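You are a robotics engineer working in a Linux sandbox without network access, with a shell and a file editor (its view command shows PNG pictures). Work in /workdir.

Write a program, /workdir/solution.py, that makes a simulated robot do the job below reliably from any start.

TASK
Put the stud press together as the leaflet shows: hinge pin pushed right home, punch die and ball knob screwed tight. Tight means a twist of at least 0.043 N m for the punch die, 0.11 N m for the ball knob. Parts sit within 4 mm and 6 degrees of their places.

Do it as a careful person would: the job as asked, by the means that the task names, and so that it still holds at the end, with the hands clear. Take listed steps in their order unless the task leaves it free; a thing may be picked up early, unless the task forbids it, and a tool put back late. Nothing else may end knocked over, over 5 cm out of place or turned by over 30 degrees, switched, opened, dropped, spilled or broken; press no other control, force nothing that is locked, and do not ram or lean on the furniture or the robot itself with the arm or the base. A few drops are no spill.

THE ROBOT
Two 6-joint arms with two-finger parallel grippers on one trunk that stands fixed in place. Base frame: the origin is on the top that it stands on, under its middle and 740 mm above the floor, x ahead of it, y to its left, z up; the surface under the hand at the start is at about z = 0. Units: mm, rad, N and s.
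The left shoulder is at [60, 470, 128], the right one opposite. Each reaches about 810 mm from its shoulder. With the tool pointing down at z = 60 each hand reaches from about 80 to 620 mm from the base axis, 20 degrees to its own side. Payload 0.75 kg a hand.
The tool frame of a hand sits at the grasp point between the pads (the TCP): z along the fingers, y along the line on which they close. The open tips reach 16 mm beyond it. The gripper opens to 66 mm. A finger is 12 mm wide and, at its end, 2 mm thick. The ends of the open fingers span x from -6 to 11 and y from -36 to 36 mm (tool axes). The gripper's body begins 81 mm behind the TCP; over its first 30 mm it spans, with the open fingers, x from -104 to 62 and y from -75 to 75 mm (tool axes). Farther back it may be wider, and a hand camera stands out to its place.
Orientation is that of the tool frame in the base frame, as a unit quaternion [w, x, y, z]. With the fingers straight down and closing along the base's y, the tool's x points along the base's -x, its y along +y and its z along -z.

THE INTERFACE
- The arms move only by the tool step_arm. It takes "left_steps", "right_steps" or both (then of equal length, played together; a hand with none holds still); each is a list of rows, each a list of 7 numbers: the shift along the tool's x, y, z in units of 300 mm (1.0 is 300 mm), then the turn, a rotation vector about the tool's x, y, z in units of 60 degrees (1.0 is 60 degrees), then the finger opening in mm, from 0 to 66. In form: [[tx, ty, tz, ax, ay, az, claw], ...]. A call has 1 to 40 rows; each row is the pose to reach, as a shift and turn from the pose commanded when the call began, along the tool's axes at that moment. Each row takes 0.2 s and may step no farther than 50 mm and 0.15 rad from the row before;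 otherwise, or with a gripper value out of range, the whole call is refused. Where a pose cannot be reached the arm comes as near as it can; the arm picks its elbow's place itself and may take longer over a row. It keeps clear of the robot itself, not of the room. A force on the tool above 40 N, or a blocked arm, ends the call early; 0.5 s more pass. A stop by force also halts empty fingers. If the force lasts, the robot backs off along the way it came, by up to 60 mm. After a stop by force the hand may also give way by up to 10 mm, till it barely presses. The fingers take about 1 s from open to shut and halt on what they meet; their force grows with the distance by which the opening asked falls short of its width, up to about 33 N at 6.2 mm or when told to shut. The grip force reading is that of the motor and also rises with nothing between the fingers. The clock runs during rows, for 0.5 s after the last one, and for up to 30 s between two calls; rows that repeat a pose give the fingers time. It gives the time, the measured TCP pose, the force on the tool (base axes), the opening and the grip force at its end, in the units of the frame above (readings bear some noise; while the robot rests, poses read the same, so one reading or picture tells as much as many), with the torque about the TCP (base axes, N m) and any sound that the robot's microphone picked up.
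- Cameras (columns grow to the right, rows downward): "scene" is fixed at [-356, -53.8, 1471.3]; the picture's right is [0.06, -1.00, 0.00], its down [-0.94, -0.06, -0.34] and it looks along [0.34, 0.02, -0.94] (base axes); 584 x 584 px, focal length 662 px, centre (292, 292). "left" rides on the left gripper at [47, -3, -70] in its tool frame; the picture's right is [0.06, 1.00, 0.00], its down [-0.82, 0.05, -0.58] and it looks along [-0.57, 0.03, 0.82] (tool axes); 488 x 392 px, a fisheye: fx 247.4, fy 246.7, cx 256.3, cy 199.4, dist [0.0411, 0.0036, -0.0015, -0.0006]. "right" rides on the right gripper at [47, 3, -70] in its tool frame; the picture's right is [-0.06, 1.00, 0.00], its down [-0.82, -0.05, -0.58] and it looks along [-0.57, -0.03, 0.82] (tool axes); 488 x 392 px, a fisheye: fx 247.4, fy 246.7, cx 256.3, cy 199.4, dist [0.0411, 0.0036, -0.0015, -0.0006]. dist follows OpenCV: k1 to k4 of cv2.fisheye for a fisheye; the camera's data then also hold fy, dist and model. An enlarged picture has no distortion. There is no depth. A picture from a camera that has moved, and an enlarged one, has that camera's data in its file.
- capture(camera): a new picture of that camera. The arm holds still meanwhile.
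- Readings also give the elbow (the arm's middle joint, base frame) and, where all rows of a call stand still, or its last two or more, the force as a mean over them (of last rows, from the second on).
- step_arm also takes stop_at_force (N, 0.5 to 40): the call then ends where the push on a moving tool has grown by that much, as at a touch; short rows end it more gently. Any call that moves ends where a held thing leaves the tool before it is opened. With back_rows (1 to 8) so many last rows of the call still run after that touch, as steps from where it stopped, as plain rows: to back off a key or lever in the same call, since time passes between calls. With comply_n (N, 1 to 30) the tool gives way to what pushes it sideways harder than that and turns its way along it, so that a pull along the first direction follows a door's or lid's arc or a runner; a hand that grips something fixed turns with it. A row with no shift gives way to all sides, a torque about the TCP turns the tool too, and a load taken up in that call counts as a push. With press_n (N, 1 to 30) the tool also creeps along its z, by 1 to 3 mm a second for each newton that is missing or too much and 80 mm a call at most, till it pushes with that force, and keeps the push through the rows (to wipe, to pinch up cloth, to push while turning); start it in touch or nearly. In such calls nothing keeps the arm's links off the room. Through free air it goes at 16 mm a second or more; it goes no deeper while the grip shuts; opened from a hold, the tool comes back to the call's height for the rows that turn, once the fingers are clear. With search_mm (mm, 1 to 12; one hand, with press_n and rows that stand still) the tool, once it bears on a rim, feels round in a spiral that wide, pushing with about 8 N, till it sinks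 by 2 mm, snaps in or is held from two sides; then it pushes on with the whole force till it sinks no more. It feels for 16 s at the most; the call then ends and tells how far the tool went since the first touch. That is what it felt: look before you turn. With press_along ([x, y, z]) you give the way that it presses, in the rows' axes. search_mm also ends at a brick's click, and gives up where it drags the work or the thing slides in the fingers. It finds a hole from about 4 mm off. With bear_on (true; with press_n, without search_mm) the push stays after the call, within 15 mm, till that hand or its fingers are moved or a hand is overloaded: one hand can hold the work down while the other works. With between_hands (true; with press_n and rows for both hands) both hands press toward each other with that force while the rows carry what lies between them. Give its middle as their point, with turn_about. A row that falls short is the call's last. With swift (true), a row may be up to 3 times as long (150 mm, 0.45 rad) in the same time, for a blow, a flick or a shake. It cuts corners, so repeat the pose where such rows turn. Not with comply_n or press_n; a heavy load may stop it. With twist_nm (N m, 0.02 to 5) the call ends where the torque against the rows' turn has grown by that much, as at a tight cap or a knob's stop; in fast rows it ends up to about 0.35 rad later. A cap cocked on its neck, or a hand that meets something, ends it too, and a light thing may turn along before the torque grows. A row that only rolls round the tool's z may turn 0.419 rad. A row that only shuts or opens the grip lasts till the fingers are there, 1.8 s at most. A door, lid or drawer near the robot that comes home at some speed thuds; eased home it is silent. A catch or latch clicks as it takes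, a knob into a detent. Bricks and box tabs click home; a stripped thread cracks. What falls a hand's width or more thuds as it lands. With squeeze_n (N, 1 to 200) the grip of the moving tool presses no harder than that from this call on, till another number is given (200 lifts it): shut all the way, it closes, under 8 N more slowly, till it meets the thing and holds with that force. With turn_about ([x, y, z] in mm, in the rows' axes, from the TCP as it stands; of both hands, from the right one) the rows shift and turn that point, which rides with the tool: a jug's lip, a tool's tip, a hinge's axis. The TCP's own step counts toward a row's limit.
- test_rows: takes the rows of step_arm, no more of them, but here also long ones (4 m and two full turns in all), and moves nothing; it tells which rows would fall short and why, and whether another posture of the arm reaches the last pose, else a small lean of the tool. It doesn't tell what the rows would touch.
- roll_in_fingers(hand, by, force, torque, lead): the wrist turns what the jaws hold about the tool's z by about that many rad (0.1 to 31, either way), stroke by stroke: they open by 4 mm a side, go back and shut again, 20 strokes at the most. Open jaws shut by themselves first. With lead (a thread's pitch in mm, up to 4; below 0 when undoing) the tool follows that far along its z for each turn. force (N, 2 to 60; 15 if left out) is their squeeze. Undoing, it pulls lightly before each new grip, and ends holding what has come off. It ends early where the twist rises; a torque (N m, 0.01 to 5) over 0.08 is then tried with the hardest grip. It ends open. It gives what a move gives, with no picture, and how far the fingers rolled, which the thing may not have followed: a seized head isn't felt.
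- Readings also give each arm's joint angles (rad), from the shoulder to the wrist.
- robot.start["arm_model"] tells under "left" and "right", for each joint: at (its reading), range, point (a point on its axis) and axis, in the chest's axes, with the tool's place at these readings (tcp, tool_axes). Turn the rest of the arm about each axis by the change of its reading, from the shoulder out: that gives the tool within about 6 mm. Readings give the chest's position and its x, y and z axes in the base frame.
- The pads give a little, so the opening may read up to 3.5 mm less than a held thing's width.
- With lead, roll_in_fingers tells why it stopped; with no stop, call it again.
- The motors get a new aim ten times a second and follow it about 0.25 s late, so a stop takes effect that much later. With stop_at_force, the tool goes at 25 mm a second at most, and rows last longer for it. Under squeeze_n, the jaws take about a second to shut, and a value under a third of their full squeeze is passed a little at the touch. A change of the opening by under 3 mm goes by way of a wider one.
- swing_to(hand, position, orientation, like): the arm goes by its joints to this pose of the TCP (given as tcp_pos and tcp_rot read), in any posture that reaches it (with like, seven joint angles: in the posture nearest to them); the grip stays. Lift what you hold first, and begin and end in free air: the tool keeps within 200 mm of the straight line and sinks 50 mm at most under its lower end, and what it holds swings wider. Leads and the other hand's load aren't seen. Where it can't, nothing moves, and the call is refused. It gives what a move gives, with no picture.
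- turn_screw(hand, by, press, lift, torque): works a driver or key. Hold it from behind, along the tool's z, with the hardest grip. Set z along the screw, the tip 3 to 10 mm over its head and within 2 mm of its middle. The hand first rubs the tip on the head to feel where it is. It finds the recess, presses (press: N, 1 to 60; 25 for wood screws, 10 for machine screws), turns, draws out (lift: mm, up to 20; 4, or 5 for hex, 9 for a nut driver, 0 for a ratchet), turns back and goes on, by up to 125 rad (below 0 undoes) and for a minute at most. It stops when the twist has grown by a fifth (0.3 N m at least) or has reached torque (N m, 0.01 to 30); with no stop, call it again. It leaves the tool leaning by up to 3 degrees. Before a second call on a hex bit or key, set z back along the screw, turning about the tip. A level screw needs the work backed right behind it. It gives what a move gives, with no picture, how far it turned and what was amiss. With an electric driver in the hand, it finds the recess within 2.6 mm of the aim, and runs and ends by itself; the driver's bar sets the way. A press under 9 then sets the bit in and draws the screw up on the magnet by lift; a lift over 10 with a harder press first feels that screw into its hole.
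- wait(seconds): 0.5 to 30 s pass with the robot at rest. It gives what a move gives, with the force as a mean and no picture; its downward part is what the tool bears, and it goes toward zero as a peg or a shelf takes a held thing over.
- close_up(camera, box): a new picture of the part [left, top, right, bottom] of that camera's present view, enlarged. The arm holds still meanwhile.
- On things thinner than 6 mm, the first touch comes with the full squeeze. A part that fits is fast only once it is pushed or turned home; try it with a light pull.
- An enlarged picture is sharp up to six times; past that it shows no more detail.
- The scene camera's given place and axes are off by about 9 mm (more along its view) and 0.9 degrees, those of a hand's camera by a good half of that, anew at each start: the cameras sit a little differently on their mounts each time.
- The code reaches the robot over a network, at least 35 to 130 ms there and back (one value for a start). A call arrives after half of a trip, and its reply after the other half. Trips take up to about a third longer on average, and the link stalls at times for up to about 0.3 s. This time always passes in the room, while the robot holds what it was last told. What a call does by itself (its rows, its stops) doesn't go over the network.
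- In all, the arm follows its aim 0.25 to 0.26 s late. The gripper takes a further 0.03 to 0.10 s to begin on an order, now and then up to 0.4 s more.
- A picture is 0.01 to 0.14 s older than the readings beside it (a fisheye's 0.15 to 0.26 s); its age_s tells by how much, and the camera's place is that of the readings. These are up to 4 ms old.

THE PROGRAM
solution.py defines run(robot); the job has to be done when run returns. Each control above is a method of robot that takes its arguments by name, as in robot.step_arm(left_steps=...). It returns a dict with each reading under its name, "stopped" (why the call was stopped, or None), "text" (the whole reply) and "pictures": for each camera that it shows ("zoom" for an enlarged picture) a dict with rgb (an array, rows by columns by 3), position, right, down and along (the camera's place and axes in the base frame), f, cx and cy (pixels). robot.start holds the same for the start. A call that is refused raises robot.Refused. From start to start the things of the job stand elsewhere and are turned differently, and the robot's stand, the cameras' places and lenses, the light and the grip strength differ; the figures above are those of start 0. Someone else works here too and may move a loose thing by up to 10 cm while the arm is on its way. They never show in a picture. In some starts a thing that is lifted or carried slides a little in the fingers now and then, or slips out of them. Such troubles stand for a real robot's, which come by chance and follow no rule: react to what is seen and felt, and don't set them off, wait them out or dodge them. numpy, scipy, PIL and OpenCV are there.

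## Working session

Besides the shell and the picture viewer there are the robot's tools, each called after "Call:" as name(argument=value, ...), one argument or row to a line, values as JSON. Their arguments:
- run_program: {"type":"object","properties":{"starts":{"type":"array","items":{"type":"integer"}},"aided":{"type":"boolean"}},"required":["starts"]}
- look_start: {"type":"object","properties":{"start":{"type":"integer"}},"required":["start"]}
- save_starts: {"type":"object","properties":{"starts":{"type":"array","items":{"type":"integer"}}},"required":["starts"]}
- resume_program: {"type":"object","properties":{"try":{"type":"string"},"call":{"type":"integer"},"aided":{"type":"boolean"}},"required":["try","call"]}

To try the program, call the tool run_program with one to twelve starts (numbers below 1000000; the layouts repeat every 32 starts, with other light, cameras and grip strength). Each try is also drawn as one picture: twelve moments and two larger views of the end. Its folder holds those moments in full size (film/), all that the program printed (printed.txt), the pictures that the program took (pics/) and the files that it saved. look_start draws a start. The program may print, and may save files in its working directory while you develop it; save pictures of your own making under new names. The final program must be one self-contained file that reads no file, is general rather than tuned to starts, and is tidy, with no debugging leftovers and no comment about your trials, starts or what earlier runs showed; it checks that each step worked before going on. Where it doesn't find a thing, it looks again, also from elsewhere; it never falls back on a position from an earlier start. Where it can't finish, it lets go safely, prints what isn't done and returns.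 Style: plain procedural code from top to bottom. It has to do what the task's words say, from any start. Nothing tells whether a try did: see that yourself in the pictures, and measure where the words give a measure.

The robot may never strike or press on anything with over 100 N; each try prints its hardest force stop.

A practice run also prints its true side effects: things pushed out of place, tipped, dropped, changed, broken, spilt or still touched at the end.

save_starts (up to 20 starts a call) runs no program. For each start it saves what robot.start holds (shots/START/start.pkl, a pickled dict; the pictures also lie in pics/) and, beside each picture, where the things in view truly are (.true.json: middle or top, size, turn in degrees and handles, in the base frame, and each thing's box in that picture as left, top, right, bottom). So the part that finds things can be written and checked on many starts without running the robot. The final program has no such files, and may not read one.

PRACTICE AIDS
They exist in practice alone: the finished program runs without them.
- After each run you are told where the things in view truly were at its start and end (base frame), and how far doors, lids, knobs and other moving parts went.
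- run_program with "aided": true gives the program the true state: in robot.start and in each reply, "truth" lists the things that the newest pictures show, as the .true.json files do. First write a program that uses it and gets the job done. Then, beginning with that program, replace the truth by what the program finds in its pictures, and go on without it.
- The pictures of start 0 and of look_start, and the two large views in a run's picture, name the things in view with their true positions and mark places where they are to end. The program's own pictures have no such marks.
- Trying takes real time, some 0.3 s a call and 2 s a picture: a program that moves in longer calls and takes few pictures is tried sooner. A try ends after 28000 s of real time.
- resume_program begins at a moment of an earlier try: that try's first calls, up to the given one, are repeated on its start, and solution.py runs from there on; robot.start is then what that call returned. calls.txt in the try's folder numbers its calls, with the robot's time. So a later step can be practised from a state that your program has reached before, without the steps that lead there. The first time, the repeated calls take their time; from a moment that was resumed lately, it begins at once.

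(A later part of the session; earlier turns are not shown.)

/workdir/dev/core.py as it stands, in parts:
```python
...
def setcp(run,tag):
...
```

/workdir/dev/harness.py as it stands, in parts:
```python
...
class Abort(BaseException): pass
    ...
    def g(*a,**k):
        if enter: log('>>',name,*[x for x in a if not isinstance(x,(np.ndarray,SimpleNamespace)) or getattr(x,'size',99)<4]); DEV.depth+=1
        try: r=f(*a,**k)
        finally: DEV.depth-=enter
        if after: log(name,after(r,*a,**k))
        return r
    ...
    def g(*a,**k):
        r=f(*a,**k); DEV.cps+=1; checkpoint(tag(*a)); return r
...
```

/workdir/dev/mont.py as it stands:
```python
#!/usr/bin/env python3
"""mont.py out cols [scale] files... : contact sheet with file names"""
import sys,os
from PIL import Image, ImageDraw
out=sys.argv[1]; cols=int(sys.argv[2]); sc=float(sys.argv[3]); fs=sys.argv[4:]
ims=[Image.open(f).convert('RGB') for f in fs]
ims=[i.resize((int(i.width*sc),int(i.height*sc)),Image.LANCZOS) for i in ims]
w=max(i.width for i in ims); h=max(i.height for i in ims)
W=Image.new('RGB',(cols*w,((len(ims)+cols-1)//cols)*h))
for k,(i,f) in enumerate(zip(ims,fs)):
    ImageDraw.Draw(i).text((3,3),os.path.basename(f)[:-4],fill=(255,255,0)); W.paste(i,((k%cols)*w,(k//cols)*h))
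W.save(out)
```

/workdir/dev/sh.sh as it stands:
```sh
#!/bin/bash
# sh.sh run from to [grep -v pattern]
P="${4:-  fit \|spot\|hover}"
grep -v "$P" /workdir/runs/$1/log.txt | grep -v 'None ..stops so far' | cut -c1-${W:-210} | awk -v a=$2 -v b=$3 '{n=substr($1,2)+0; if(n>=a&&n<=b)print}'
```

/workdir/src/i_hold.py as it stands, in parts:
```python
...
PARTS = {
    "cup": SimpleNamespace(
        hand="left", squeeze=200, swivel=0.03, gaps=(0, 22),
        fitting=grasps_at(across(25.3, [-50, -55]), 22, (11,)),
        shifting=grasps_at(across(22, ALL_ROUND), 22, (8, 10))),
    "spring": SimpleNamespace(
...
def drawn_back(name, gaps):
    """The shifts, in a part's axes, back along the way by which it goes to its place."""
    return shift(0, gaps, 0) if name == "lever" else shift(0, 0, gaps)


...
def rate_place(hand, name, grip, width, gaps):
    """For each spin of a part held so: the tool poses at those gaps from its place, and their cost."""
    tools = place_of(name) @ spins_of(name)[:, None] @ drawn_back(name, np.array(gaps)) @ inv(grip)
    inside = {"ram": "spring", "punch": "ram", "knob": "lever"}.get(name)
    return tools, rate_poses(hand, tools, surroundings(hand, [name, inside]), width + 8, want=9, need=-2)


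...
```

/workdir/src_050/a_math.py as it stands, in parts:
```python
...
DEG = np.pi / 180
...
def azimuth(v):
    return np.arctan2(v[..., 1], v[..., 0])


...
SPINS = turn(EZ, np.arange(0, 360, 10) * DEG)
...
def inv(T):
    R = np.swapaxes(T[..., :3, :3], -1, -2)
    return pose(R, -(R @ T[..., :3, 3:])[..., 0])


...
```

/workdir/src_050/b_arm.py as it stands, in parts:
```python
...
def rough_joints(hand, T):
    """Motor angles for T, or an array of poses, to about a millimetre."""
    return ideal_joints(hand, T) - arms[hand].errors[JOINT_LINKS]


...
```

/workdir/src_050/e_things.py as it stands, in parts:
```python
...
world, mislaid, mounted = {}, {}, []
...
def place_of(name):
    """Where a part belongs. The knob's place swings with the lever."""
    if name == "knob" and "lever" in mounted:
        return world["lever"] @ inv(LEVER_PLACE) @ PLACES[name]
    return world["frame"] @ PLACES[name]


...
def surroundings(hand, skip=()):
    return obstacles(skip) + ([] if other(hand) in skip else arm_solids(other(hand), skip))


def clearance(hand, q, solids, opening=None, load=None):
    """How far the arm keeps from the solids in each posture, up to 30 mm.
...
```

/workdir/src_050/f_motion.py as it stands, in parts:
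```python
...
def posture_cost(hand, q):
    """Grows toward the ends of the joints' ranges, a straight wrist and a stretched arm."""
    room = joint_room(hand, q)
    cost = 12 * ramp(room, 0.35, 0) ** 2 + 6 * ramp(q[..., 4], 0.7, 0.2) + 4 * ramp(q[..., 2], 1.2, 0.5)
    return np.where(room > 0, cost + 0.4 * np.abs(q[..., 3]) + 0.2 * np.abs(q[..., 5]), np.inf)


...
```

```bash
cd /workdir; W=230 dev/sh.sh 050_start36 565 800 "hover\|spot"; echo ------; W=230 dev/sh.sh 050_start0 420 510 "hover\|spot"
```

```text
[565 1057s]       fit frame [563] 0.77 moved [0.1, 0.6, -0.2, 0.2, -0.1, 0.2]
[565 1057s]       fit frame [565] 0.68 moved [0.1, 0.0, 0.9, 0.1, 0.2, 0.0]
[565 1057s]  anchors_for ['pin', [0.15, 0.15], '']
[565 1057s]       fit pin [563, 565] 0.72 moved [0.1, 0.5, -0.3, 1.1, -0.7, -0.9]
[565 1057s]  inspect ['pin', True, [[161.7, 1.0, 198.7], 'z', [0.71, 0.7, 0.02], 'aside 0.4 gap 0.4 tilt 1.5', 'TRUE [157.0, -2.0, 199.0] in frame [-52.7, 4.9, 199.0] yaw 135.0 tilt 90']]
[565 1057s] CHECKPOINT pin call 565 real 1618 cpu 78
[565 1057s] >> locate knob
[570 1071s]       fit knob [568, 570] 0.89 moved [1.2, -1.1, -0.2, 0.0, 0.0, 0.0]
[570 1071s]  find_hole None
[570 1071s]  find_hole None
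[570 1071s]  look_closely ['knob', True, [[28.0, -79.6, 14.8], 'z', [0.0, -0.0, 1.0], '', 'TRUE [23.0, -80.0, 16.0] in frame [-92.3, -145.0, 16.0] yaw -112.0 tilt 0']]
[570 1071s] >> fit_knob
[570 1071s]  choose_grasp ['knob', inf, '']
[570 1071s]  >> restage knob
[570 1071s]   >> take right knob
[572 1078s]         fit knob [572] 0.71 moved [1.6, 0.6, -0.1, -0.0, 0.0, 0.0]
[580 1086s]   take [30.2, 24.9]
[581 1088s]   >> put_down right
[587 1103s]    >> let_go right
[590 1107s]   >> locate knob
[594 1113s]         fit knob [592, 594] 0.87 moved [-0.7, -0.0, 0.2, 0.0, -0.0, -0.1]
[594 1113s]    find_hole None
[594 1113s]    find_hole None
[594 1113s]    look_closely ['knob', True, [[387.1, -399.6, 13.4], 'z', [0.01, -0.01, 1.0], '', 'TRUE [379.0, -403.0, 16.0] in frame [387.8, -121.6, 16.0] yaw -129.0 tilt 0']]
[594 1113s]  choose_grasp ['knob', inf, '']
[594 1113s]  >> restage knob
[594 1113s]   >> take right knob
[596 1119s]         fit knob [596] 0.99 moved [0.3, -0.1, -0.0, 0.0, 0.0, 0.0]
[605 1128s]   take [30.2, 23.9]
[606 1130s]   >> put_down right
[612 1137s]    >> let_go right
[615 1141s]   >> locate knob
[619 1146s]         fit knob [617, 619] 0.96 moved [1.1, -1.1, 0.2, 0.0, 0.0, -0.1]
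[619 1146s]    find_hole None
[619 1146s]    find_hole None
[619 1146s]    look_closely ['knob', True, [[390.4, -400.3, 12.8], 'z', [0.0, 0.0, 1.0], '', 'TRUE [382.0, -404.0, 16.0] in frame [390.7, -120.2, 16.0] yaw -130.0 tilt 0']]
[619 1146s]  choose_grasp ['knob', inf, '']
[619 1146s]  >> restage knob
[619 1146s]   >> take right knob
[621 1151s]         fit knob [621] 0.76 moved [0.0, -0.5, 0.0, 0.0, 0.0, -0.0]
[630 1161s]   take [29.5, 23.9]
[631 1163s]   >> put_down right
[637 1175s]    >> let_go right
[640 1179s]   >> locate knob
[644 1185s]         fit knob [642, 644] 0.97 moved [0.8, -0.8, 0.1, 0.0, 0.0, -0.0]
[644 1185s]    find_hole None
[644 1185s]    find_hole None
[644 1185s]    look_closely ['knob', True, [[390.4, -397.1, 11.8], 'z', [0.0, 0.0, 1.0], '', 'TRUE [383.0, -401.0, 16.0] in frame [389.3, -117.4, 16.0] yaw 131.0 tilt 0']]
[644 1185s]  choose_grasp ['knob', inf, '']
[644 1185s]  >> restage knob
[644 1185s]   >> take right knob
[646 1190s]         fit knob [646] 0.93 moved [0.8, -0.6, 0.0, 0.0, 0.0, -0.0]
[650 1194s]   take [29.1, 24.1]
[651 1196s]   >> put_down right
[654 1205s]    >> let_go right
[657 1209s]   >> locate knob
[661 1214s]         fit knob [659, 661] 1.0 moved [0.7, -1.1, 0.5, 0.0, 0.0, 0.0]
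[661 1214s]    find_hole None
[661 1214s]    find_hole None
[661 1214s]    look_closely ['knob', True, [[387.6, -400.2, 12.2], 'z', [0.01, -0.01, 1.0], '', 'TRUE [380.0, -404.0, 16.0] in frame [389.3, -121.6, 16.0] yaw 23.0 tilt 0']]
[661 1214s]  !!! SETBACK the knob could not be laid ready whole>fit_knob>fetch>stage>_sb
[661 1214s] >> clear_hands
[666 1222s] search_frame [True, 0.86, [161.1, -7.2], -44.3]
[666 1222s] >> locate knob
[671 1232s]       fit knob [669, 671] 0.95 moved [0.2, 0.4, 0.2, -0.0, 0.0, -0.0]
[671 1232s]  find_hole None
[671 1232s]  find_hole None
[671 1232s]  look_closely ['knob', True, [[387.8, -399.8, 12.4], 'z', [0.01, -0.01, 1.0], '', 'TRUE [380.0, -404.0, 16.0] in frame [389.3, -121.6, 16.0] yaw 23.0 tilt 0']]
[671 1232s] >> fit_knob
[671 1232s]  choose_grasp ['knob', inf, '']
[671 1232s]  >> restage knob
[671 1232s]   >> take right knob
[673 1235s]         fit knob [673] 0.96 moved [-0.8, 0.3, 0.1, -0.0, -0.0, -0.0]
[680 1243s]   take [29.3, 24.2]
[681 1245s]   >> put_down right
[684 1249s]    >> let_go right
[687 1252s]   >> locate knob
[691 1258s]         fit knob [689, 691] 0.91 moved [0.9, -0.9, 0.1, 0.0, 0.0, -0.0]
[691 1258s]    find_hole None
[691 1258s]    find_hole None
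[691 1258s]    look_closely ['knob', True, [[388.7, -400.5, 13.1], 'z', [0.02, -0.0, 1.0], '', 'TRUE [381.0, -404.0, 16.0] in frame [390.0, -120.9, 16.0] yaw 12.0 tilt 0']]
[691 1258s]  choose_grasp ['knob', inf, '']
[691 1258s]  >> restage knob
[691 1258s]   >> take right knob
[694 1264s]         fit knob [694] 1.0 moved [0.7, 0.7, -0.0, -0.0, 0.0, 0.0]
[700 1270s]   take [29.3, 23.5]
[701 1272s]   >> put_down right
[706 1278s]    >> let_go right
[709 1282s]   >> locate knob
[713 1288s]         fit knob [711, 713] 0.89 moved [1.4, -1.3, -0.1, 0.0, 0.0, -0.2]
[713 1288s]    find_hole None
[713 1288s]    find_hole None
[713 1288s]    look_closely ['knob', True, [[393.5, -402.4, 13.3], 'z', [-0.0, -0.0, 1.0], '', 'TRUE [385.0, -406.0, 16.0] in frame [394.2, -119.5, 16.0] yaw 4.0 tilt 0']]
[713 1288s]  choose_grasp ['knob', inf, '']
[713 1288s]  >> restage knob
[713 1288s]   >> take right knob
[715 1292s]         fit knob [715] 1.0 moved [0.4, 0.1, -0.0, -0.0, 0.0, -0.0]
[720 1298s]   take [30.0, 24.1]
[721 1300s]   >> put_down right
[724 1308s]    >> let_go right
[727 1312s]   >> locate knob
[731 1318s]         fit knob [729, 731] 0.9 moved [0.7, -0.5, 0.0, 0.0, 0.0, -0.1]
[731 1318s]    find_hole None
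[731 1318s]    find_hole None
[731 1318s]    look_closely ['knob', True, [[392.6, -402.8, 13.3], 'z', [0.0, 0.01, 1.0], '', 'TRUE [384.0, -406.0, 16.0] in frame [393.5, -120.2, 16.0] yaw -95.0 tilt 0']]
[731 1318s]  choose_grasp ['knob', inf, '']
[731 1318s]  >> restage knob
[731 1318s]   >> take right knob
[733 1322s]         fit knob [733] 1.0 moved [0.1, -0.2, 0.0, 0.0, 0.0, -0.0]
[740 1330s]   take [29.0, 24.3]
[741 1332s]   >> put_down right
[747 1342s]    >> let_go right
[750 1346s]   >> locate knob
[754 1352s]         fit knob [752, 754] 0.85 moved [0.0, -0.8, -0.2, 0.0, 0.0, -0.2]
[754 1352s]    find_hole None
[754 1352s]    find_hole None
[754 1352s]    look_closely ['knob', True, [[389.7, -402.7, 14.2], 'z', [0.01, -0.0, 1.0], '', 'TRUE [382.0, -406.0, 16.0] in frame [392.1, -121.6, 16.0] yaw 166.0 tilt 0']]
[754 1352s]  !!! SETBACK the knob could not be laid ready whole>fit_knob>fetch>stage>_sb
[754 1352s] >> clear_hands
[759 1361s] search_frame [True, 0.77, [161.3, -6.6], -44.46]
[759 1361s] >> locate knob
[764 1373s]       fit knob [762, 764] 0.91 moved [-0.1, 0.0, -0.1, 0.0, 0.0, -0.3]
[764 1373s]  find_hole None
[764 1373s]  find_hole None
[764 1373s]  look_closely ['knob', True, [[389.6, -402.7, 14.0], 'z', [0.01, -0.0, 1.0], '', 'TRUE [382.0, -406.0, 16.0] in frame [392.1, -121.6, 16.0] yaw 166.0 tilt 0']]
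[764 1373s] >> fit_knob
[764 1373s]  choose_grasp ['knob', 18.78, [0.0, 50, 'tool z', [-0.0, 0.0, -1.0]]]
[764 1373s]  >> take right knob
[766 1378s]        fit knob [766] 0.78 moved [-0.5, 0.7, -0.0, -0.0, -0.0, -0.0]
[772 1384s]  take [30.1, 23.9]
[776 1397s]       fit knob [776] 0.87 moved [0.4, 0.8, -2.0, -0.1, 0.0, -0.0]
[776 1397s]  find_hole [0.19, 0.93, 0.32]
[776 1397s]  show_hole 0.41
[776 1397s]  >> bring right 40
[779 1408s]  >> thread_in right 11.3 8 [[299.3, -141.9, 263.7], 45]
[782 1414s]        fit lever [780, 782] 0.77 moved [0.9, 0.8, 0.7, -0.3, 0.3, -0.5]
[782 1414s]        fit lever [780] 0.97 moved [1.1, 0.4, -0.3, -0.0, 0.1, -0.0]
[782 1414s]        fit lever [782] 0.77 moved [0.6, -0.2, 1.5, 0.0, -0.0, -0.0]
[782 1414s]   anchors_for ['knob', [0.15, 0.15], [147.1, -0.1, 265.3]]
[782 1414s]        fit knob [780, 782] 0.84 moved [-0.4, 2.3, 2.5, -0.0, -0.0, 0.0]
[782 1414s]   gauge knob aside 4.2 gap 19.0 tilt 0.4 lag [ 1.8  1.3 -0.8] fingers 30.0
[787 1423s]        fit lever [785, 787] 0.85 moved [1.0, 0.3, 0.8, -0.0, 0.2, -0.3]
[787 1423s]        fit lever [785] 0.8 moved [0.3, 0.1, 1.3, -0.0, -0.0, -0.0]
[787 1423s]        fit lever [787] 0.91 moved [0.8, 0.4, -0.3, -0.0, 0.0, 0.0]
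[787 1423s]   anchors_for ['knob', [0.15, 0.15], [147.6, -0.1, 265.1]]
[787 1423s]        fit knob [785, 787] 0.91 moved [0.5, -0.3, 0.5, -0.0, 0.0, 0.0]
[787 1423s]   gauge knob aside 0.6 gap 14.8 tilt 0.1 lag [ 0.8 -0.4  0.7] fingers 30.0
[791 1431s]        fit lever [789, 791] 0.87 moved [0.7, 0.3, 0.7, 0.4, -0.3, -0.6]
[791 1431s]        fit lever [789] 0.95 moved [0.9, 0.7, -0.2, -0.0, 0.1, 0.0]
[791 1431s]        fit lever [791] 0.8 moved [-0.1, -0.1, 1.2, -0.0, -0.0, -0.0]
[791 1431s]   anchors_for ['knob', [0.15, 0.15], [147.4, -2.0, 265.1]]
[791 1431s]        fit knob [789, 791] 0.89 moved [-0.0, -0.1, -0.3, 0.0, -0.0, -0.0]
[791 1431s]   gauge knob aside 0.1 gap 7.1 tilt 0.2 lag [-2.9  1.8 -2.1] fingers 30.0
[791 1431s]   gap_seen 7.06
[791 1431s]  thread_in knob aside 0.4 gap 7.1 tilt 0.2 lag [-2.9  1.8 -2.1] fingers 30.0
[791 1431s]  swing from [147.4, -2.0, 265.1] TRUE [297.0, -154.0, 269.0] in frame [153.8, -3.5, 269.0] yaw -11.0 tilt 61 tcp [157.2, -2.7, 268.2]
[793 1433s]  swung TRUE [300.0, -152.0, 268.0] in frame [154.5, 0.0, 268.0] yaw -10.0 tilt 61 tcp [157.7, 0.6, 267.8]
[793 1433s]  >> screw_home right 24 0.14 1.0 56
[794 1441s]   roll ['right', 5.12, 'q5', 2.69, 'T', -0.14, 'gap', 29.4, 24.0, 'tcp', [155.6, 2.7, 268.1]]
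[797 1446s]   roll ['right', -4.58, 'q5', -1.88, 'T', 0.06, 'gap', 46.3, 0.1, 'tcp', [156.6, 3.7, 267.5]]
[800 1458s]   roll ['right', 4.61, 'q5', 2.69, 'T', -0.1, 'gap', 29.7, 23.9, 'tcp', [154.7, -2.9, 268.6]]
------
[420 989s]        fit frame [418] 0.8 moved [-0.0, 1.3, 1.3, 0.1, -0.1, 0.3]
[420 989s]        fit frame [420] 0.65 moved [-0.5, 0.1, -0.9, 0.1, -0.1, 0.0]
[420 989s]   anchors_for ['pin', [0.15, 0.15], '']
[420 989s]        fit pin [418, 420] 0.71 moved [1.7, -2.0, 0.3, 0.7, -0.4, 3.1]
[420 989s]   inspect ['pin', True, [[184.4, 43.0, 198.9], 'z', [0.74, 0.67, 0.01], 'aside 2.6 gap 0.0 tilt 3.2', 'TRUE [191.0, 43.0, 199.0] in frame [-52.5, 5.6, 199.0] yaw -50.0 tilt 90']]
[420 989s] CHECKPOINT pin call 420 real 1428 cpu 90
[420 989s] >> locate knob
[425 1005s]       fit knob [423, 425] 0.98 moved [-0.2, -0.5, 0.5, -0.0, -0.0, -0.1]
[425 1005s]  find_hole [0.57, -0.41, 0.72]
[425 1005s]  find_hole [0.63, -0.35, 0.7]
[425 1005s]  look_closely ['knob', True, [[-67.1, -168.7, 15.5], 'z', [-0.6, 0.38, -0.71], '', 'TRUE [-62.0, -168.0, 15.0] in frame [-53.5, -323.9, 15.0] yaw 93.0 tilt 134']]
[425 1005s] >> fit_knob
[425 1005s]  choose_grasp ['knob', inf, '']
[425 1005s]  >> restage knob
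[425 1005s]   >> take right knob
[427 1011s]         fit knob [427] 0.95 moved [0.1, 1.3, -0.1, -0.0, -0.0, -0.0]
[433 1018s]   take [30.4, 19.4]
[434 1020s]   >> put_down right
[439 1031s]    >> let_go right
[442 1035s]   >> locate knob
[446 1041s]         fit knob [444, 446] 0.63 moved [1.7, 4.7, -1.1, -0.0, 0.0, -0.3]
[446 1041s]    find_hole None
[446 1041s]    find_hole None
[446 1041s]    look_closely ['knob', True, [[391.7, -394.7, 18.6], 'z', [0.0, 0.71, 0.71], '', 'TRUE [398.0, -393.0, 16.0] in frame [414.5, -116.1, 16.0] yaw -18.0 tilt 72']]
[446 1041s]  choose_grasp ['knob', 1.82, [0.0, 50, 'tool z', [-0.0, -0.7, -0.7]]]
[446 1041s]  >> take right knob
[448 1044s]        fit knob [448] 0.81 moved [-0.3, 3.2, -0.3, -0.0, -0.0, -0.0]
[451 1048s]  take [30.1, 19.9]
[455 1063s]       fit knob [455] 0.63 moved [1.2, -0.4, 0.4, -0.0, -0.0, 0.0]
[455 1063s]  find_hole [-0.16, 0.74, 0.65]
[455 1063s]  show_hole 29.47
[455 1063s]  !!! SETBACK the knob's hole points aside whole>fit_knob>_sb
[455 1063s] >> clear_hands
[457 1069s]  >> put_down right
[461 1082s]   >> let_go right
[467 1092s] search_frame [True, 0.78, [182.7, 35.9], -50.85]
[467 1092s] >> locate knob
[472 1101s]       fit knob [470, 472] 0.93 moved [-2.5, 8.8, 0.1, -0.0, -0.0, -0.5]
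[472 1101s]  find_hole None
[472 1101s]  find_hole None
[472 1101s]  look_closely ['knob', True, [[390.0, -382.0, 16.4], 'z', [-0.0, 0.71, 0.7], '', 'TRUE [397.0, -382.0, 16.0] in frame [405.5, -109.8, 16.0] yaw -9.0 tilt 76']]
[472 1101s] >> fit_knob
[472 1101s]  choose_grasp ['knob', 5.48, [0.0, 50, 'tool z', [0.0, -0.7, -0.7]]]
[472 1101s]  >> take right knob
[474 1104s]        fit knob [474] 0.93 moved [-0.2, -0.6, 0.1, 0.0, -0.0, 0.0]
[477 1109s]  take [29.8, 20.5]
[481 1125s]       fit knob [481] 0.65 moved [0.4, -0.8, -0.6, -0.0, 0.0, -0.0]
[481 1125s]  find_hole [-0.22, 0.73, 0.64]
[481 1125s]  show_hole 31.65
[481 1125s]  !!! SETBACK the knob's hole points aside whole>fit_knob>_sb
[481 1125s] >> clear_hands
[483 1132s]  >> put_down right
[486 1142s]   >> let_go right
[492 1152s] search_frame [True, 0.88, [183.5, 36.1], -50.56]
[492 1152s] >> locate knob
[497 1161s]       fit knob [495, 497] 0.98 moved [1.7, 2.3, 0.5, -0.0, 0.0, 0.0]
[497 1161s]  find_hole None
[497 1161s]  find_hole None
[497 1161s]  look_closely ['knob', True, [[392.5, -380.9, 15.8], 'z', [-0.01, 0.71, 0.7], '', 'TRUE [400.0, -382.0, 16.0] in frame [407.4, -107.5, 16.0] yaw -31.0 tilt 50']]
[497 1161s] >> fit_knob
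[497 1161s]  choose_grasp ['knob', 6.89, [0.0, 50, 'tool z', [0.0, -0.7, -0.7]]]
[497 1161s]  >> take right knob
[499 1166s]        fit knob [499] 0.76 moved [0.3, -1.7, 0.2, 0.0, 0.0, -0.0]
[503 1171s]  take [29.8, 19.0]
[507 1186s]       fit knob [507] 0.38 moved [0.9, 1.0, 0.2, -0.0, 0.0, -0.0]
[507 1186s]  find_hole [0.21, 0.88, 0.43]
[507 1186s]  show_hole 6.77
[507 1186s]  >> bring right 40
[510 1197s]  >> thread_in right 11.3 8 [[306.3, -113.1, 263.7], 45]
```

```bash
cd /workdir; cat dev/core.py; cat > /tmp/k1.py <<'E'
exec(open('/workdir/dev/core.py').read())
setcp('050_start36','pin')
part=PARTS['knob']; g=part.fitting[0]
tools=place_of('knob') @ SPINS[:,None] @ drawn_back('knob',np.array(part.gaps)) @ inv(inv(g.pose))
q=rough_joints('right',tools)
print(world['leaflet'][:3,3], azimuth(world['leaflet'][:3,0])/DEG)
for i in range(len(q)):
    print(i,q[i,0].round(2),posture_cost('right',q[i]).round(1),[clearance('right',q[i,k],surroundings('right',['knob','lever']),40).round(1) for k in range(2)], [clearance('right',q[i,k],surroundings('right',['knob','lever','leaflet']),40).round(1) for k in range(2)])
print(rate_place('right','knob',inv(g.pose),32,part.gaps)[1].round(1))
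E
python3 /tmp/k1.py
```

```text
import glob,pickle,sys,time,os,json
for _f in sorted(glob.glob('/workdir/src/[a-z]_*.py')): exec(compile(open(_f).read(),_f,'exec'))
exec(open('/workdir/dev/tools.py').read())
def load(run,n=None,state=True):
    if n is None: return [load(run,int(f[-8:-4]),False) for f in sorted(glob.glob(f'/workdir/runs/{run}/views/*.pkl'))]
    v=pickle.load(open(f'/workdir/runs/{run}/views/{n:04d}.pkl','rb')); v['raw']=v['rgb']; v['rgb']=balanced(v['rgb'],list(v['arms'][v['hand']].get('greens',[])))
    if state: setstate(v)
    return v
def setstate(v):
    for h in HANDS: vars(arms[h]).update(v['arms'][h])
    world.clear(); world.update(v['world'])
def setcp(run,tag):
    d=pickle.load(open(f'/workdir/runs/{run}/cp_{tag}.pkl','rb'))
    for h in HANDS: vars(arms[h]).update(d['arms'][h])
    world.clear(); world.update(d['world']); vars(survey).update(d['survey']); mounted[:]=d.get('mounted',[])
    if 'job' in globals(): vars(job).update(d['job'])
    if int(run[:3])<=15:
        for g in survey.sightings: g['pose']=g['pose']@shift(0,0,-1.8)
        adjust()
    return d
def tframe(v): t=v['truth']['frame']; return standing(*t['centre'][:2],0,(t['yaw']-90)*DEG)@inv(FRAME_MIDDLE)
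def label(im,t): cv2.putText(im,str(t),(4,16),0,0.55,(0,255,255),2); return im
def logged(run):
    V={v['n']:v for v in load(run)}; out={}
    for l in open(f'/workdir/runs/{run}/log.txt'):
        w=l.split()
        if len(w)>3 and w[3]=='sweep': out.setdefault(w[2],[]).append(V[int(w[0][1:])])
        if len(w)>3 and w[2]=='close': out.setdefault(w[3],[]).append(V[int(w[0][1:])])
    return out
def pic(v,sc=1,t=''): return label(cv2.resize(np.clip(v['rgb'],0,255).astype(np.uint8)[...,::-1].copy(),None,fx=sc,fy=sc,interpolation=cv2.INTER_AREA),t)
[370.3   22.05   0.02] -1.1902282223471066
0 [0.5  0.22 1.5  1.01 1.8  2.82] [5.9 6.8] [array([30.]), array([30.])] [array([30.]), array([30.])]
1 [0.5  0.22 1.5  1.01 1.8  2.65] [1.2 2. ] [array([30.]), array([30.])] [array([30.]), array([30.])]
2 [0.5  0.22 1.5  1.01 1.8  2.47] [1. 2.] [array([30.]), array([30.])] [array([30.]), array([30.])]
3 [0.5  0.22 1.5  1.01 1.8  2.3 ] [0.9 2. ] [array([30.]), array([30.])] [array([30.]), array([30.])]
4 [0.5  0.22 1.5  1.01 1.8  2.13] [0.9 1.9] [array([30.]), array([30.])] [array([30.]), array([30.])]
5 [0.5  0.22 1.5  1.01 1.8  1.95] [0.9 1.9] [array([30.]), array([30.])] [array([30.]), array([30.])]
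6 [0.5  0.22 1.5  1.01 1.8  1.78] [0.8 1.9] [array([30.]), array([30.])] [array([30.]), array([30.])]
7 [0.5  0.22 1.5  1.01 1.8  1.6 ] [0.8 1.8] [array([30.]), array([30.])] [array([30.]), array([30.])]
8 [0.5  0.22 1.5  1.01 1.8  1.43] [0.8 1.8] [array([30.]), array([30.])] [array([30.]), array([30.])]
9 [0.5  0.22 1.5  1.01 1.8  1.25] [0.7 1.8] [array([30.]), array([30.])] [array([30.]), array([30.])]
10 [0.5  0.22 1.5  1.01 1.8  1.08] [0.7 1.7] [array([30.]), array([30.])] [array([30.]), array([30.])]
11 [0.5  0.22 1.5  1.01 1.8  0.9 ] [0.7 1.7] [array([30.]), array([30.])] [array([30.]), array([30.])]
12 [0.5  0.22 1.5  1.01 1.8  0.73] [0.6 1.6] [array([30.]), array([30.])] [array([30.]), array([30.])]
13 [0.5  0.22 1.5  1.01 1.8  0.56] [0.6 1.6] [array([30.]), array([29.4])] [array([30.]), array([30.])]
14 [0.5  0.22 1.5  1.01 1.8  0.38] [0.5 1.6] [array([30.]), array([25.2])] [array([30.]), array([30.])]
15 [0.5  0.22 1.5  1.01 1.8  0.21] [0.5 1.5] [array([30.]), array([26.6])] [array([30.]), array([30.])]
16 [0.5  0.22 1.5  1.01 1.8  0.03] [0.5 1.5] [array([30.]), array([30.])] [array([30.]), array([30.])]
17 [ 0.5   0.22  1.5   1.01  1.8  -0.14] [0.5 1.5] [array([30.]), array([30.])] [array([30.]), array([30.])]
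18 [ 0.5   0.22  1.5   1.01  1.8  -0.32] [0.5 1.6] [array([30.]), array([30.])] [array([30.]), array([30.])]
19 [ 0.5   0.22  1.5   1.01  1.8  -0.49] [0.6 1.6] [array([30.]), array([30.])] [array([30.]), array([30.])]
20 [ 0.5   0.22  1.5   1.01  1.8  -0.67] [0.6 1.6] [array([30.]), array([30.])] [array([30.]), array([30.])]
21 [ 0.5   0.22  1.5   1.01  1.8  -0.84] [0.6 1.7] [array([30.]), array([30.])] [array([30.]), array([30.])]
22 [ 0.5   0.22  1.5   1.01  1.8  -1.02] [0.7 1.7] [array([30.]), array([30.])] [array([30.]), array([30.])]
23 [ 0.5   0.22  1.5   1.01  1.8  -1.19] [0.7 1.7] [array([30.]), array([30.])] [array([30.]), array([30.])]
24 [ 0.5   0.22  1.5   1.01  1.8  -1.36] [0.7 1.8] [array([30.]), array([30.])] [array([30.]), array([30.])]
25 [ 0.5   0.22  1.5   1.01  1.8  -1.54] [0.8 1.8] [array([30.]), array([30.])] [array([30.]), array([30.])]
26 [ 0.5   0.22  1.5   1.01  1.8  -1.71] [0.8 1.8] [array([30.]), array([30.])] [array([30.]), array([30.])]
27 [ 0.5   0.22  1.5   1.01  1.8  -1.89] [0.8 1.9] [array([30.]), array([30.])] [array([30.]), array([30.])]
28 [ 0.5   0.22  1.5   1.01  1.8  -2.06] [0.9 1.9] [array([30.]), array([30.])] [array([30.]), array([30.])]
29 [ 0.5   0.22  1.5   1.01  1.8  -2.24] [0.9 1.9] [array([30.]), array([30.])] [array([30.]), array([30.])]
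30 [ 0.5   0.22  1.5   1.01  1.8  -2.41] [1. 2.] [array([30.]), array([30.])] [array([30.]), array([30.])]
31 [ 0.5   0.22  1.5   1.01  1.8  -2.59] [1. 2.] [array([30.]), array([30.])] [array([30.]), array([30.])]
32 [ 0.5   0.22  1.5   1.01  1.8  -2.76] [3.5 2.9] [array([30.]), array([30.])] [array([30.]), array([30.])]
33 [ 0.5   0.22  1.5   1.01  1.8  -2.94] [12.  10.8] [array([30.]), array([30.])] [array([30.]), array([30.])]
34 [ 0.5   0.22  1.5   1.01  1.8  -3.11] [inf inf] [array([30.]), array([30.])] [array([30.]), array([30.])]
35 [0.5  0.22 1.5  1.01 1.8  3.  ] [inf inf] [array([30.]), array([30.])] [array([30.]), array([30.])]
[ 6.8  2.   2.   2.   1.9  1.9  1.9  1.8  1.8  1.8  1.7  1.7  1.6  1.6  1.6  1.5  1.5  1.5  1.6  1.6  1.6  1.7  1.7  1.7  1.8  1.8  1.8  1.9  1.9  1.9  2.   2.   3.5
 12.   inf  inf]
```

```bash
cd /workdir; W=230 dev/sh.sh 050_start38 154 389 "  fit frame\|spot\|anchors_for" | cut -c1-200
```

```text
[154 354s]        fit spring [152, 154] 0.69 moved [-2.2, -1.3, -0.2, -0.3, 0.3, -0.5]
[154 354s]   inspect ['spring', True, [[216.5, -36.1, 164.5], 'z', [0.0, 0.01, 1.0], 'aside 2.6 gap -0.2 tilt 0.4', 'TRUE [219.0, -36.0, 165.0] in frame [-0.9, -2.5, 165.0] yaw -48.0 tilt 0']]
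[154 354s] CHECKPOINT spring call 154 real 512 cpu 53
[154 354s] >> locate ram
[158 362s]       fit ram [156, 158] 0.88 moved [0.1, -1.0, -3.5, -0.0, 0.1, 1.3]
[158 362s]  look_closely ['ram', True, [[140.4, 142.1, 48.4], 'z', [0.0, 0.0, 1.0], '', 'TRUE [142.0, 141.0, 48.0] in frame [-183.9, 58.8, 48.0] yaw 79.0 tilt 0']]
[158 362s] >> fit_ram
[158 362s]  choose_grasp ['ram', 1.32, [0.0, 44, 'tool z', [-0.7, 0.1, -0.7]]]
[158 362s]  >> take left ram
[161 369s]        fit ram [161] 0.84 moved [-0.4, -0.2, -0.4, -0.1, 0.2, -0.2]
[167 376s]  take [26.0, 28.0]
[168 378s]  >> bring left 108
[171 396s]  >> thread_in left 87.7 4.5 [[218.7, -34.8, 193.7], 50]
[173 396s]        fit ram [172, 173] 0.7 moved [5.3, -7.1, -0.6, -4.9, -4.7, -0.1]
[173 396s]        fit ram [172, 173] 0.67 moved [5.1, -5.1, -1.0, -3.6, -4.6, -0.5]
[173 396s]   gauge ram aside 7.0 gap 105.6 tilt 6.4 lag [ 1.2 -0.7  1.8] fingers 25.5
[173 396s]        fit spring [172, 173] 0.59 moved [-2.9, -2.0, 0.1, -0.0, -0.1, 0.0]
[178 402s]   hover ram aside 4.1 gap 91.9 tilt 0.6 lag [-0.   0.1  0.1] fingers 25.5
[180 402s]        fit ram [179, 180] 0.75 moved [0.2, -1.7, -4.8, -0.7, -0.5, 0.1]
[180 402s]   gauge ram aside 5.1 gap 87.1 tilt 0.6 lag [-0.   0.1  0.1] fingers 25.5
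[180 402s]        fit spring [179, 180] 0.59 moved [0.1, -0.6, 0.3, -0.1, -0.1, 0.0]
[185 408s]   hover ram aside 4.5 gap 91.5 tilt 0.4 lag [0.5 0.5 0.3] fingers 25.5
[186 410s]  thread_in ram aside 4.3 gap 81.7 tilt 0.4 lag [-0.3  0.5  1.5] fingers 25.5
[188 414s]  >> thread_in left 57.7 4.5 [[218.7, -34.8, 169.7], 50]
[190 414s]        fit ram [189, 190] 0.77 moved [0.2, 0.9, 0.9, 0.1, 0.2, 0.0]
[190 414s]   gauge ram aside 2.3 gap 65.2 tilt 0.2 lag [-1.4 -1.  -0.3] fingers 25.5
[195 420s]   hover ram aside 0.3 gap 65.0 tilt 0.4 lag [ 0.5 -0.  -3.2] fingers 25.5
[196 422s]  thread_in ram aside 1.5 gap 53.9 tilt 0.4 lag [-0.6 -0.5 -0.7] fingers 25.5
[197 423s]  !!! SETBACK the ram sticks whole>fit_ram>feed>_sb
[197 423s] >> clear_hands
[200 431s]  >> put_down left
[206 447s]   >> let_go left
[212 457s] search_frame [True, 0.91, [186.6, 0.2], -48.56]
[212 457s] >> locate ram
[216 466s]       fit ram [214, 216] 0.95 moved [5.0, -4.2, 1.8, -0.1, 0.1, -0.5]
[216 466s]  look_closely ['ram', True, [[144.9, 139.0, 47.1], 'z', [0.0, 0.0, 1.0], '', 'TRUE [147.0, 139.0, 48.0] in frame [-179.1, 61.1, 48.0] yaw 69.0 tilt 0']]
[216 466s] >> fit_ram
[216 466s]  choose_grasp ['ram', 1.35, [0.0, 44, 'tool z', [-0.7, 0.0, -0.7]]]
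[216 466s]  >> take left ram
[218 474s]        fit ram [218] 0.83 moved [-0.3, -0.1, 0.8, -0.0, 0.2, -0.1]
[225 482s]  take [25.8, 27.9]
[226 484s]  >> bring left 108
[229 498s]  >> thread_in left 87.7 4.5 [[218.3, -35.7, 193.7], 50]
[231 498s]        fit ram [230, 231] 0.78 moved [2.6, -5.6, -0.4, -3.6, -3.5, -0.1]
[231 498s]   gauge ram aside 5.5 gap 103.2 tilt 4.3 lag [-0.3  0.9  4.4] fingers 25.5
[231 498s]        fit spring [230, 231] 0.61 moved [0.1, 1.0, 0.1, -0.1, 0.0, -0.0]
[236 505s]   hover ram aside 1.9 gap 90.8 tilt 0.4 lag [-0.1 -0.8  1. ] fingers 25.5
[238 505s]        fit ram [237, 238] 0.89 moved [-0.9, 1.1, -3.4, 0.8, 0.4, -0.2]
[238 505s]   gauge ram aside 2.5 gap 87.4 tilt 1.1 lag [-0.1 -0.8  1. ] fingers 25.5
[238 505s]        fit spring [237, 238] 0.59 moved [-0.3, -0.0, 0.4, -0.1, 0.0, -0.0]
[239 506s]   hover ram aside 1.2 gap 90.5 tilt 0.2 lag [-0.1  0.2  1.2] fingers 25.5
[240 508s]  thread_in ram aside 1.1 gap 85.2 tilt 0.2 lag [-0.3 -0.2 -2. ] fingers 25.5
[242 511s]  >> thread_in left 57.7 4.5 [[218.3, -35.7, 169.7], 50]
[244 511s]        fit ram [243, 244] 0.8 moved [0.8, -0.6, -2.7, -0.2, -0.2, -0.0]
[244 511s]   gauge ram aside 1.1 gap 58.7 tilt 0.3 lag [0.9 1.4 2.7] fingers 25.5
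[247 515s]   hover ram aside 0.4 gap 61.9 tilt 0.3 lag [ 0.1 -0.3 -0.5] fingers 25.5
[248 517s]  thread_in ram aside 2.5 gap 53.5 tilt 0.2 lag [-0.1 -2.2 -0.3] fingers 25.5
[249 518s]  !!! SETBACK the ram sticks whole>fit_ram>feed>_sb
[249 518s] >> clear_hands
[252 526s]  >> put_down left
[259 544s]   >> let_go left
[265 554s] search_frame [True, 0.91, [186.3, 0.7], -48.73]
[265 554s] >> locate ram
[269 563s]       fit ram [267, 269] 0.9 moved [5.5, -2.9, 0.7, -0.1, 0.0, 1.5]
[269 563s]  look_closely ['ram', True, [[149.5, 137.4, 47.5], 'z', [0.0, 0.0, 1.0], '', 'TRUE [151.0, 137.0, 48.0] in frame [-174.9, 62.8, 48.0] yaw 58.0 tilt 0']]
[269 563s] >> fit_ram
[269 563s]  choose_grasp ['ram', 1.36, [0.0, 44, 'tool z', [-0.7, -0.0, -0.7]]]
[269 563s]  >> take left ram
[272 573s]        fit ram [272] 0.88 moved [-0.1, -0.0, 0.1, -0.1, 0.3, 0.0]
[280 582s]  take [25.8, 27.9]
[281 584s]  >> bring left 108
[284 598s]  >> thread_in left 87.7 4.5 [[217.9, -35.4, 193.7], 50]
[286 598s]        fit ram [285, 286] 0.73 moved [-2.4, -0.1, -0.6, -0.0, -0.0, 0.0]
[286 598s]        fit ram [285, 286] 0.67 moved [-2.2, 3.6, -1.9, 2.4, 0.2, -1.0]
[286 598s]   gauge ram aside 3.1 gap 103.8 tilt 0.6 lag [ 0.6 -1.8  3.6] fingers 25.8
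[286 598s]        fit spring [285, 286] 0.77 moved [-0.7, 5.2, 0.2, 0.1, -0.1, -0.0]
[291 605s]   hover ram aside 6.0 gap 90.1 tilt 0.3 lag [-0.6 -1.5  1.5] fingers 25.8
[293 605s]        fit ram [292, 293] 0.83 moved [0.4, -0.1, 0.2, -0.2, -0.0, 0.1]
[293 605s]   gauge ram aside 6.1 gap 90.3 tilt 0.3 lag [-0.6 -1.5  1.5] fingers 25.8
[293 605s]        fit spring [292, 293] 0.6 moved [0.0, -0.9, 0.4, -0.1, -0.2, -0.0]
[298 611s]   hover ram aside 4.8 gap 89.7 tilt 0.3 lag [0.5 0.2 0.7] fingers 25.8
[300 611s]        fit ram [299, 300] 0.76 moved [-0.2, -0.2, -2.2, -0.1, 0.0, 0.1]
[300 611s]   gauge ram aside 4.7 gap 87.5 tilt 0.1 lag [0.5 0.2 0.7] fingers 25.8
[300 611s]        fit spring [299, 300] 0.59 moved [-0.4, -1.6, 0.4, -0.0, 0.0, -0.0]
[305 616s]   hover ram aside 3.7 gap 90.8 tilt 0.3 lag [ 0.5 -0.1  0.6] fingers 25.8
[309 619s]        fit ram [308, 309] 0.75 moved [-0.1, -0.7, -0.1, -0.2, -0.1, 0.0]
[309 619s]   gauge ram aside 3.3 gap 94.3 tilt 0.4 lag [-0.2 -0.9 -1.6] fingers 25.8
[309 619s]        fit spring [308, 309] 0.76 moved [0.5, 2.5, -0.6, 0.1, -0.1, 0.1]
[310 621s]   hover ram aside 5.0 gap 92.5 tilt 0.2 lag [ 0.  -0.5 -0.7] fingers 25.8
[312 621s]        fit ram [311, 312] 0.74 moved [-0.2, 0.5, 2.4, 0.1, -0.0, -0.0]
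[312 621s]        fit ram [311, 312] 0.68 moved [0.3, 2.8, 1.5, 1.6, -0.2, -0.8]
[312 621s]   gauge ram aside 5.5 gap 94.9 tilt 0.2 lag [ 0.  -0.5 -0.7] fingers 25.8
[312 621s]        fit spring [311, 312] 0.67 moved [-0.0, -0.6, 0.1, -0.0, -0.0, -0.0]
[317 628s]   hover ram aside 5.3 gap 91.2 tilt 0.3 lag [ 0.1 -0.7  0.6] fingers 25.8
[321 631s]        fit ram [320, 321] 0.78 moved [0.2, -0.3, -0.0, -0.2, -0.1, 0.0]
[321 631s]   gauge ram aside 4.6 gap 93.6 tilt 1.2 lag [ 0.4 -1.7 -1. ] fingers 25.8
[321 631s]        fit spring [320, 321] 0.72 moved [0.7, 0.6, -0.2, 0.1, -0.1, 0.0]
[326 636s]   hover ram aside 6.8 gap 90.8 tilt 0.2 lag [ 0.6 -1.2  0.5] fingers 25.8
[328 636s]        fit ram [327, 328] 0.74 moved [0.2, -1.0, -1.8, -0.1, 0.1, 0.1]
[328 636s]        fit ram [327, 328] 0.7 moved [0.3, 0.0, -1.1, 0.4, 0.0, -0.1]
[328 636s]   gauge ram aside 5.8 gap 89.1 tilt 0.2 lag [ 0.6 -1.2  0.5] fingers 25.8
[328 636s]        fit spring [327, 328] 0.62 moved [-0.0, -1.2, 0.2, -0.0, -0.1, -0.0]
[333 643s]   hover ram aside 4.5 gap 91.6 tilt 0.1 lag [0.8 0.1 0.1] fingers 25.8
[338 648s]   hover ram aside 1.3 gap 92.6 tilt 0.7 lag [-1.1  2.5 -0.8] fingers 25.8
[342 651s]        fit ram [341, 342] 0.76 moved [-0.3, 0.3, 2.2, -0.1, -0.1, 0.0]
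[342 651s]   gauge ram aside 4.5 gap 97.4 tilt 0.4 lag [ 0.7 -1.7 -2.5] fingers 25.8
[342 651s]        fit spring [341, 342] 0.73 moved [-0.0, 0.6, -0.1, 0.0, -0.0, -0.0]
[347 657s]   hover ram aside 3.5 gap 92.9 tilt 0.8 lag [-0.3  0.5 -1.8] fingers 25.8
[352 662s]   hover ram aside 6.6 gap 89.2 tilt 0.6 lag [ 0.7 -0.1  1.7] fingers 25.8
[356 666s]        fit ram [355, 356] 0.73 moved [0.2, -0.7, -3.9, -0.1, 0.0, 0.0]
[356 666s]        fit ram [355, 356] 0.79 moved [-0.2, -3.0, -2.9, -1.9, 0.4, 0.9]
[356 666s]   gauge ram aside 4.6 gap 86.6 tilt 0.2 lag [ 0.4 -0.1  2.2] fingers 25.8
[356 666s]        fit spring [355, 356] 0.6 moved [0.4, 0.8, -0.1, -0.0, -0.1, 0.0]
[361 672s]   hover ram aside 4.4 gap 90.5 tilt 0.7 lag [-0.1  1.8  1.4] fingers 25.8
[366 677s]   hover ram aside 5.2 gap 92.1 tilt 0.2 lag [ 0.3  0.7 -0.8] fingers 25.8
[367 679s]  thread_in ram aside 4.4 gap 84.4 tilt 0.4 lag [-0.1  1.1 -1.2] fingers 25.8
[369 682s]  >> thread_in left 57.7 4.5 [[217.9, -35.4, 169.7], 50]
[371 682s]        fit ram [370, 371] 0.71 moved [0.2, 0.3, 0.3, -0.1, -0.1, 0.0]
[371 682s]        fit ram [370, 371] 0.73 moved [0.1, 0.1, 0.4, -0.3, -0.0, 0.2]
[371 682s]   gauge ram aside 2.2 gap 63.2 tilt 0.1 lag [ 0.5 -1.6  1.1] fingers 25.8
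[376 689s]   hover ram aside 1.2 gap 61.2 tilt 0.4 lag [0.7 0.3 0.4] fingers 25.8
[377 690s]  thread_in ram aside 1.4 gap 53.0 tilt 0.3 lag [-0.8 -0.3  0.2] fingers 25.8
[381 697s]  feed ram aside 0.1 gap 0.6 tilt 0.1 lag [ 0.1  0.  -0.6] fingers 25.8
[381 697s]  >> let_go left
[384 701s]  >> locate ram
[389 712s]        fit ram [387, 389] 0.78 moved [1.7, 1.1, -0.2, 0.3, -0.9, -0.1]
[389 712s]   inspect ['ram', True, [[218.8, -34.5, 139.8], 'z', [-0.02, -0.0, 1.0], 'aside 2.0 gap -0.2 tilt 0.9', 'TRUE [221.0, -34.0, 140.0] in frame [-1.0, 0.4, 140.0] yaw -167.0 tilt 0']]
[389 712s] CHECKPOINT ram call 389 real 980 cpu 74
[389 712s] >> locate punch
```

```bash
cd /workdir; R=runs/050_start38/fits; python3 dev/mont.py /tmp/m.png 4 0.8 $R/0172_ram.jpg $R/0173_ram.jpg $R/0179_ram.jpg $R/0180_ram.jpg $R/0189_ram.jpg $R/0190_ram.jpg $R/0243_ram.jpg $R/0244_ram.jpg
```

```text
(no output)
```

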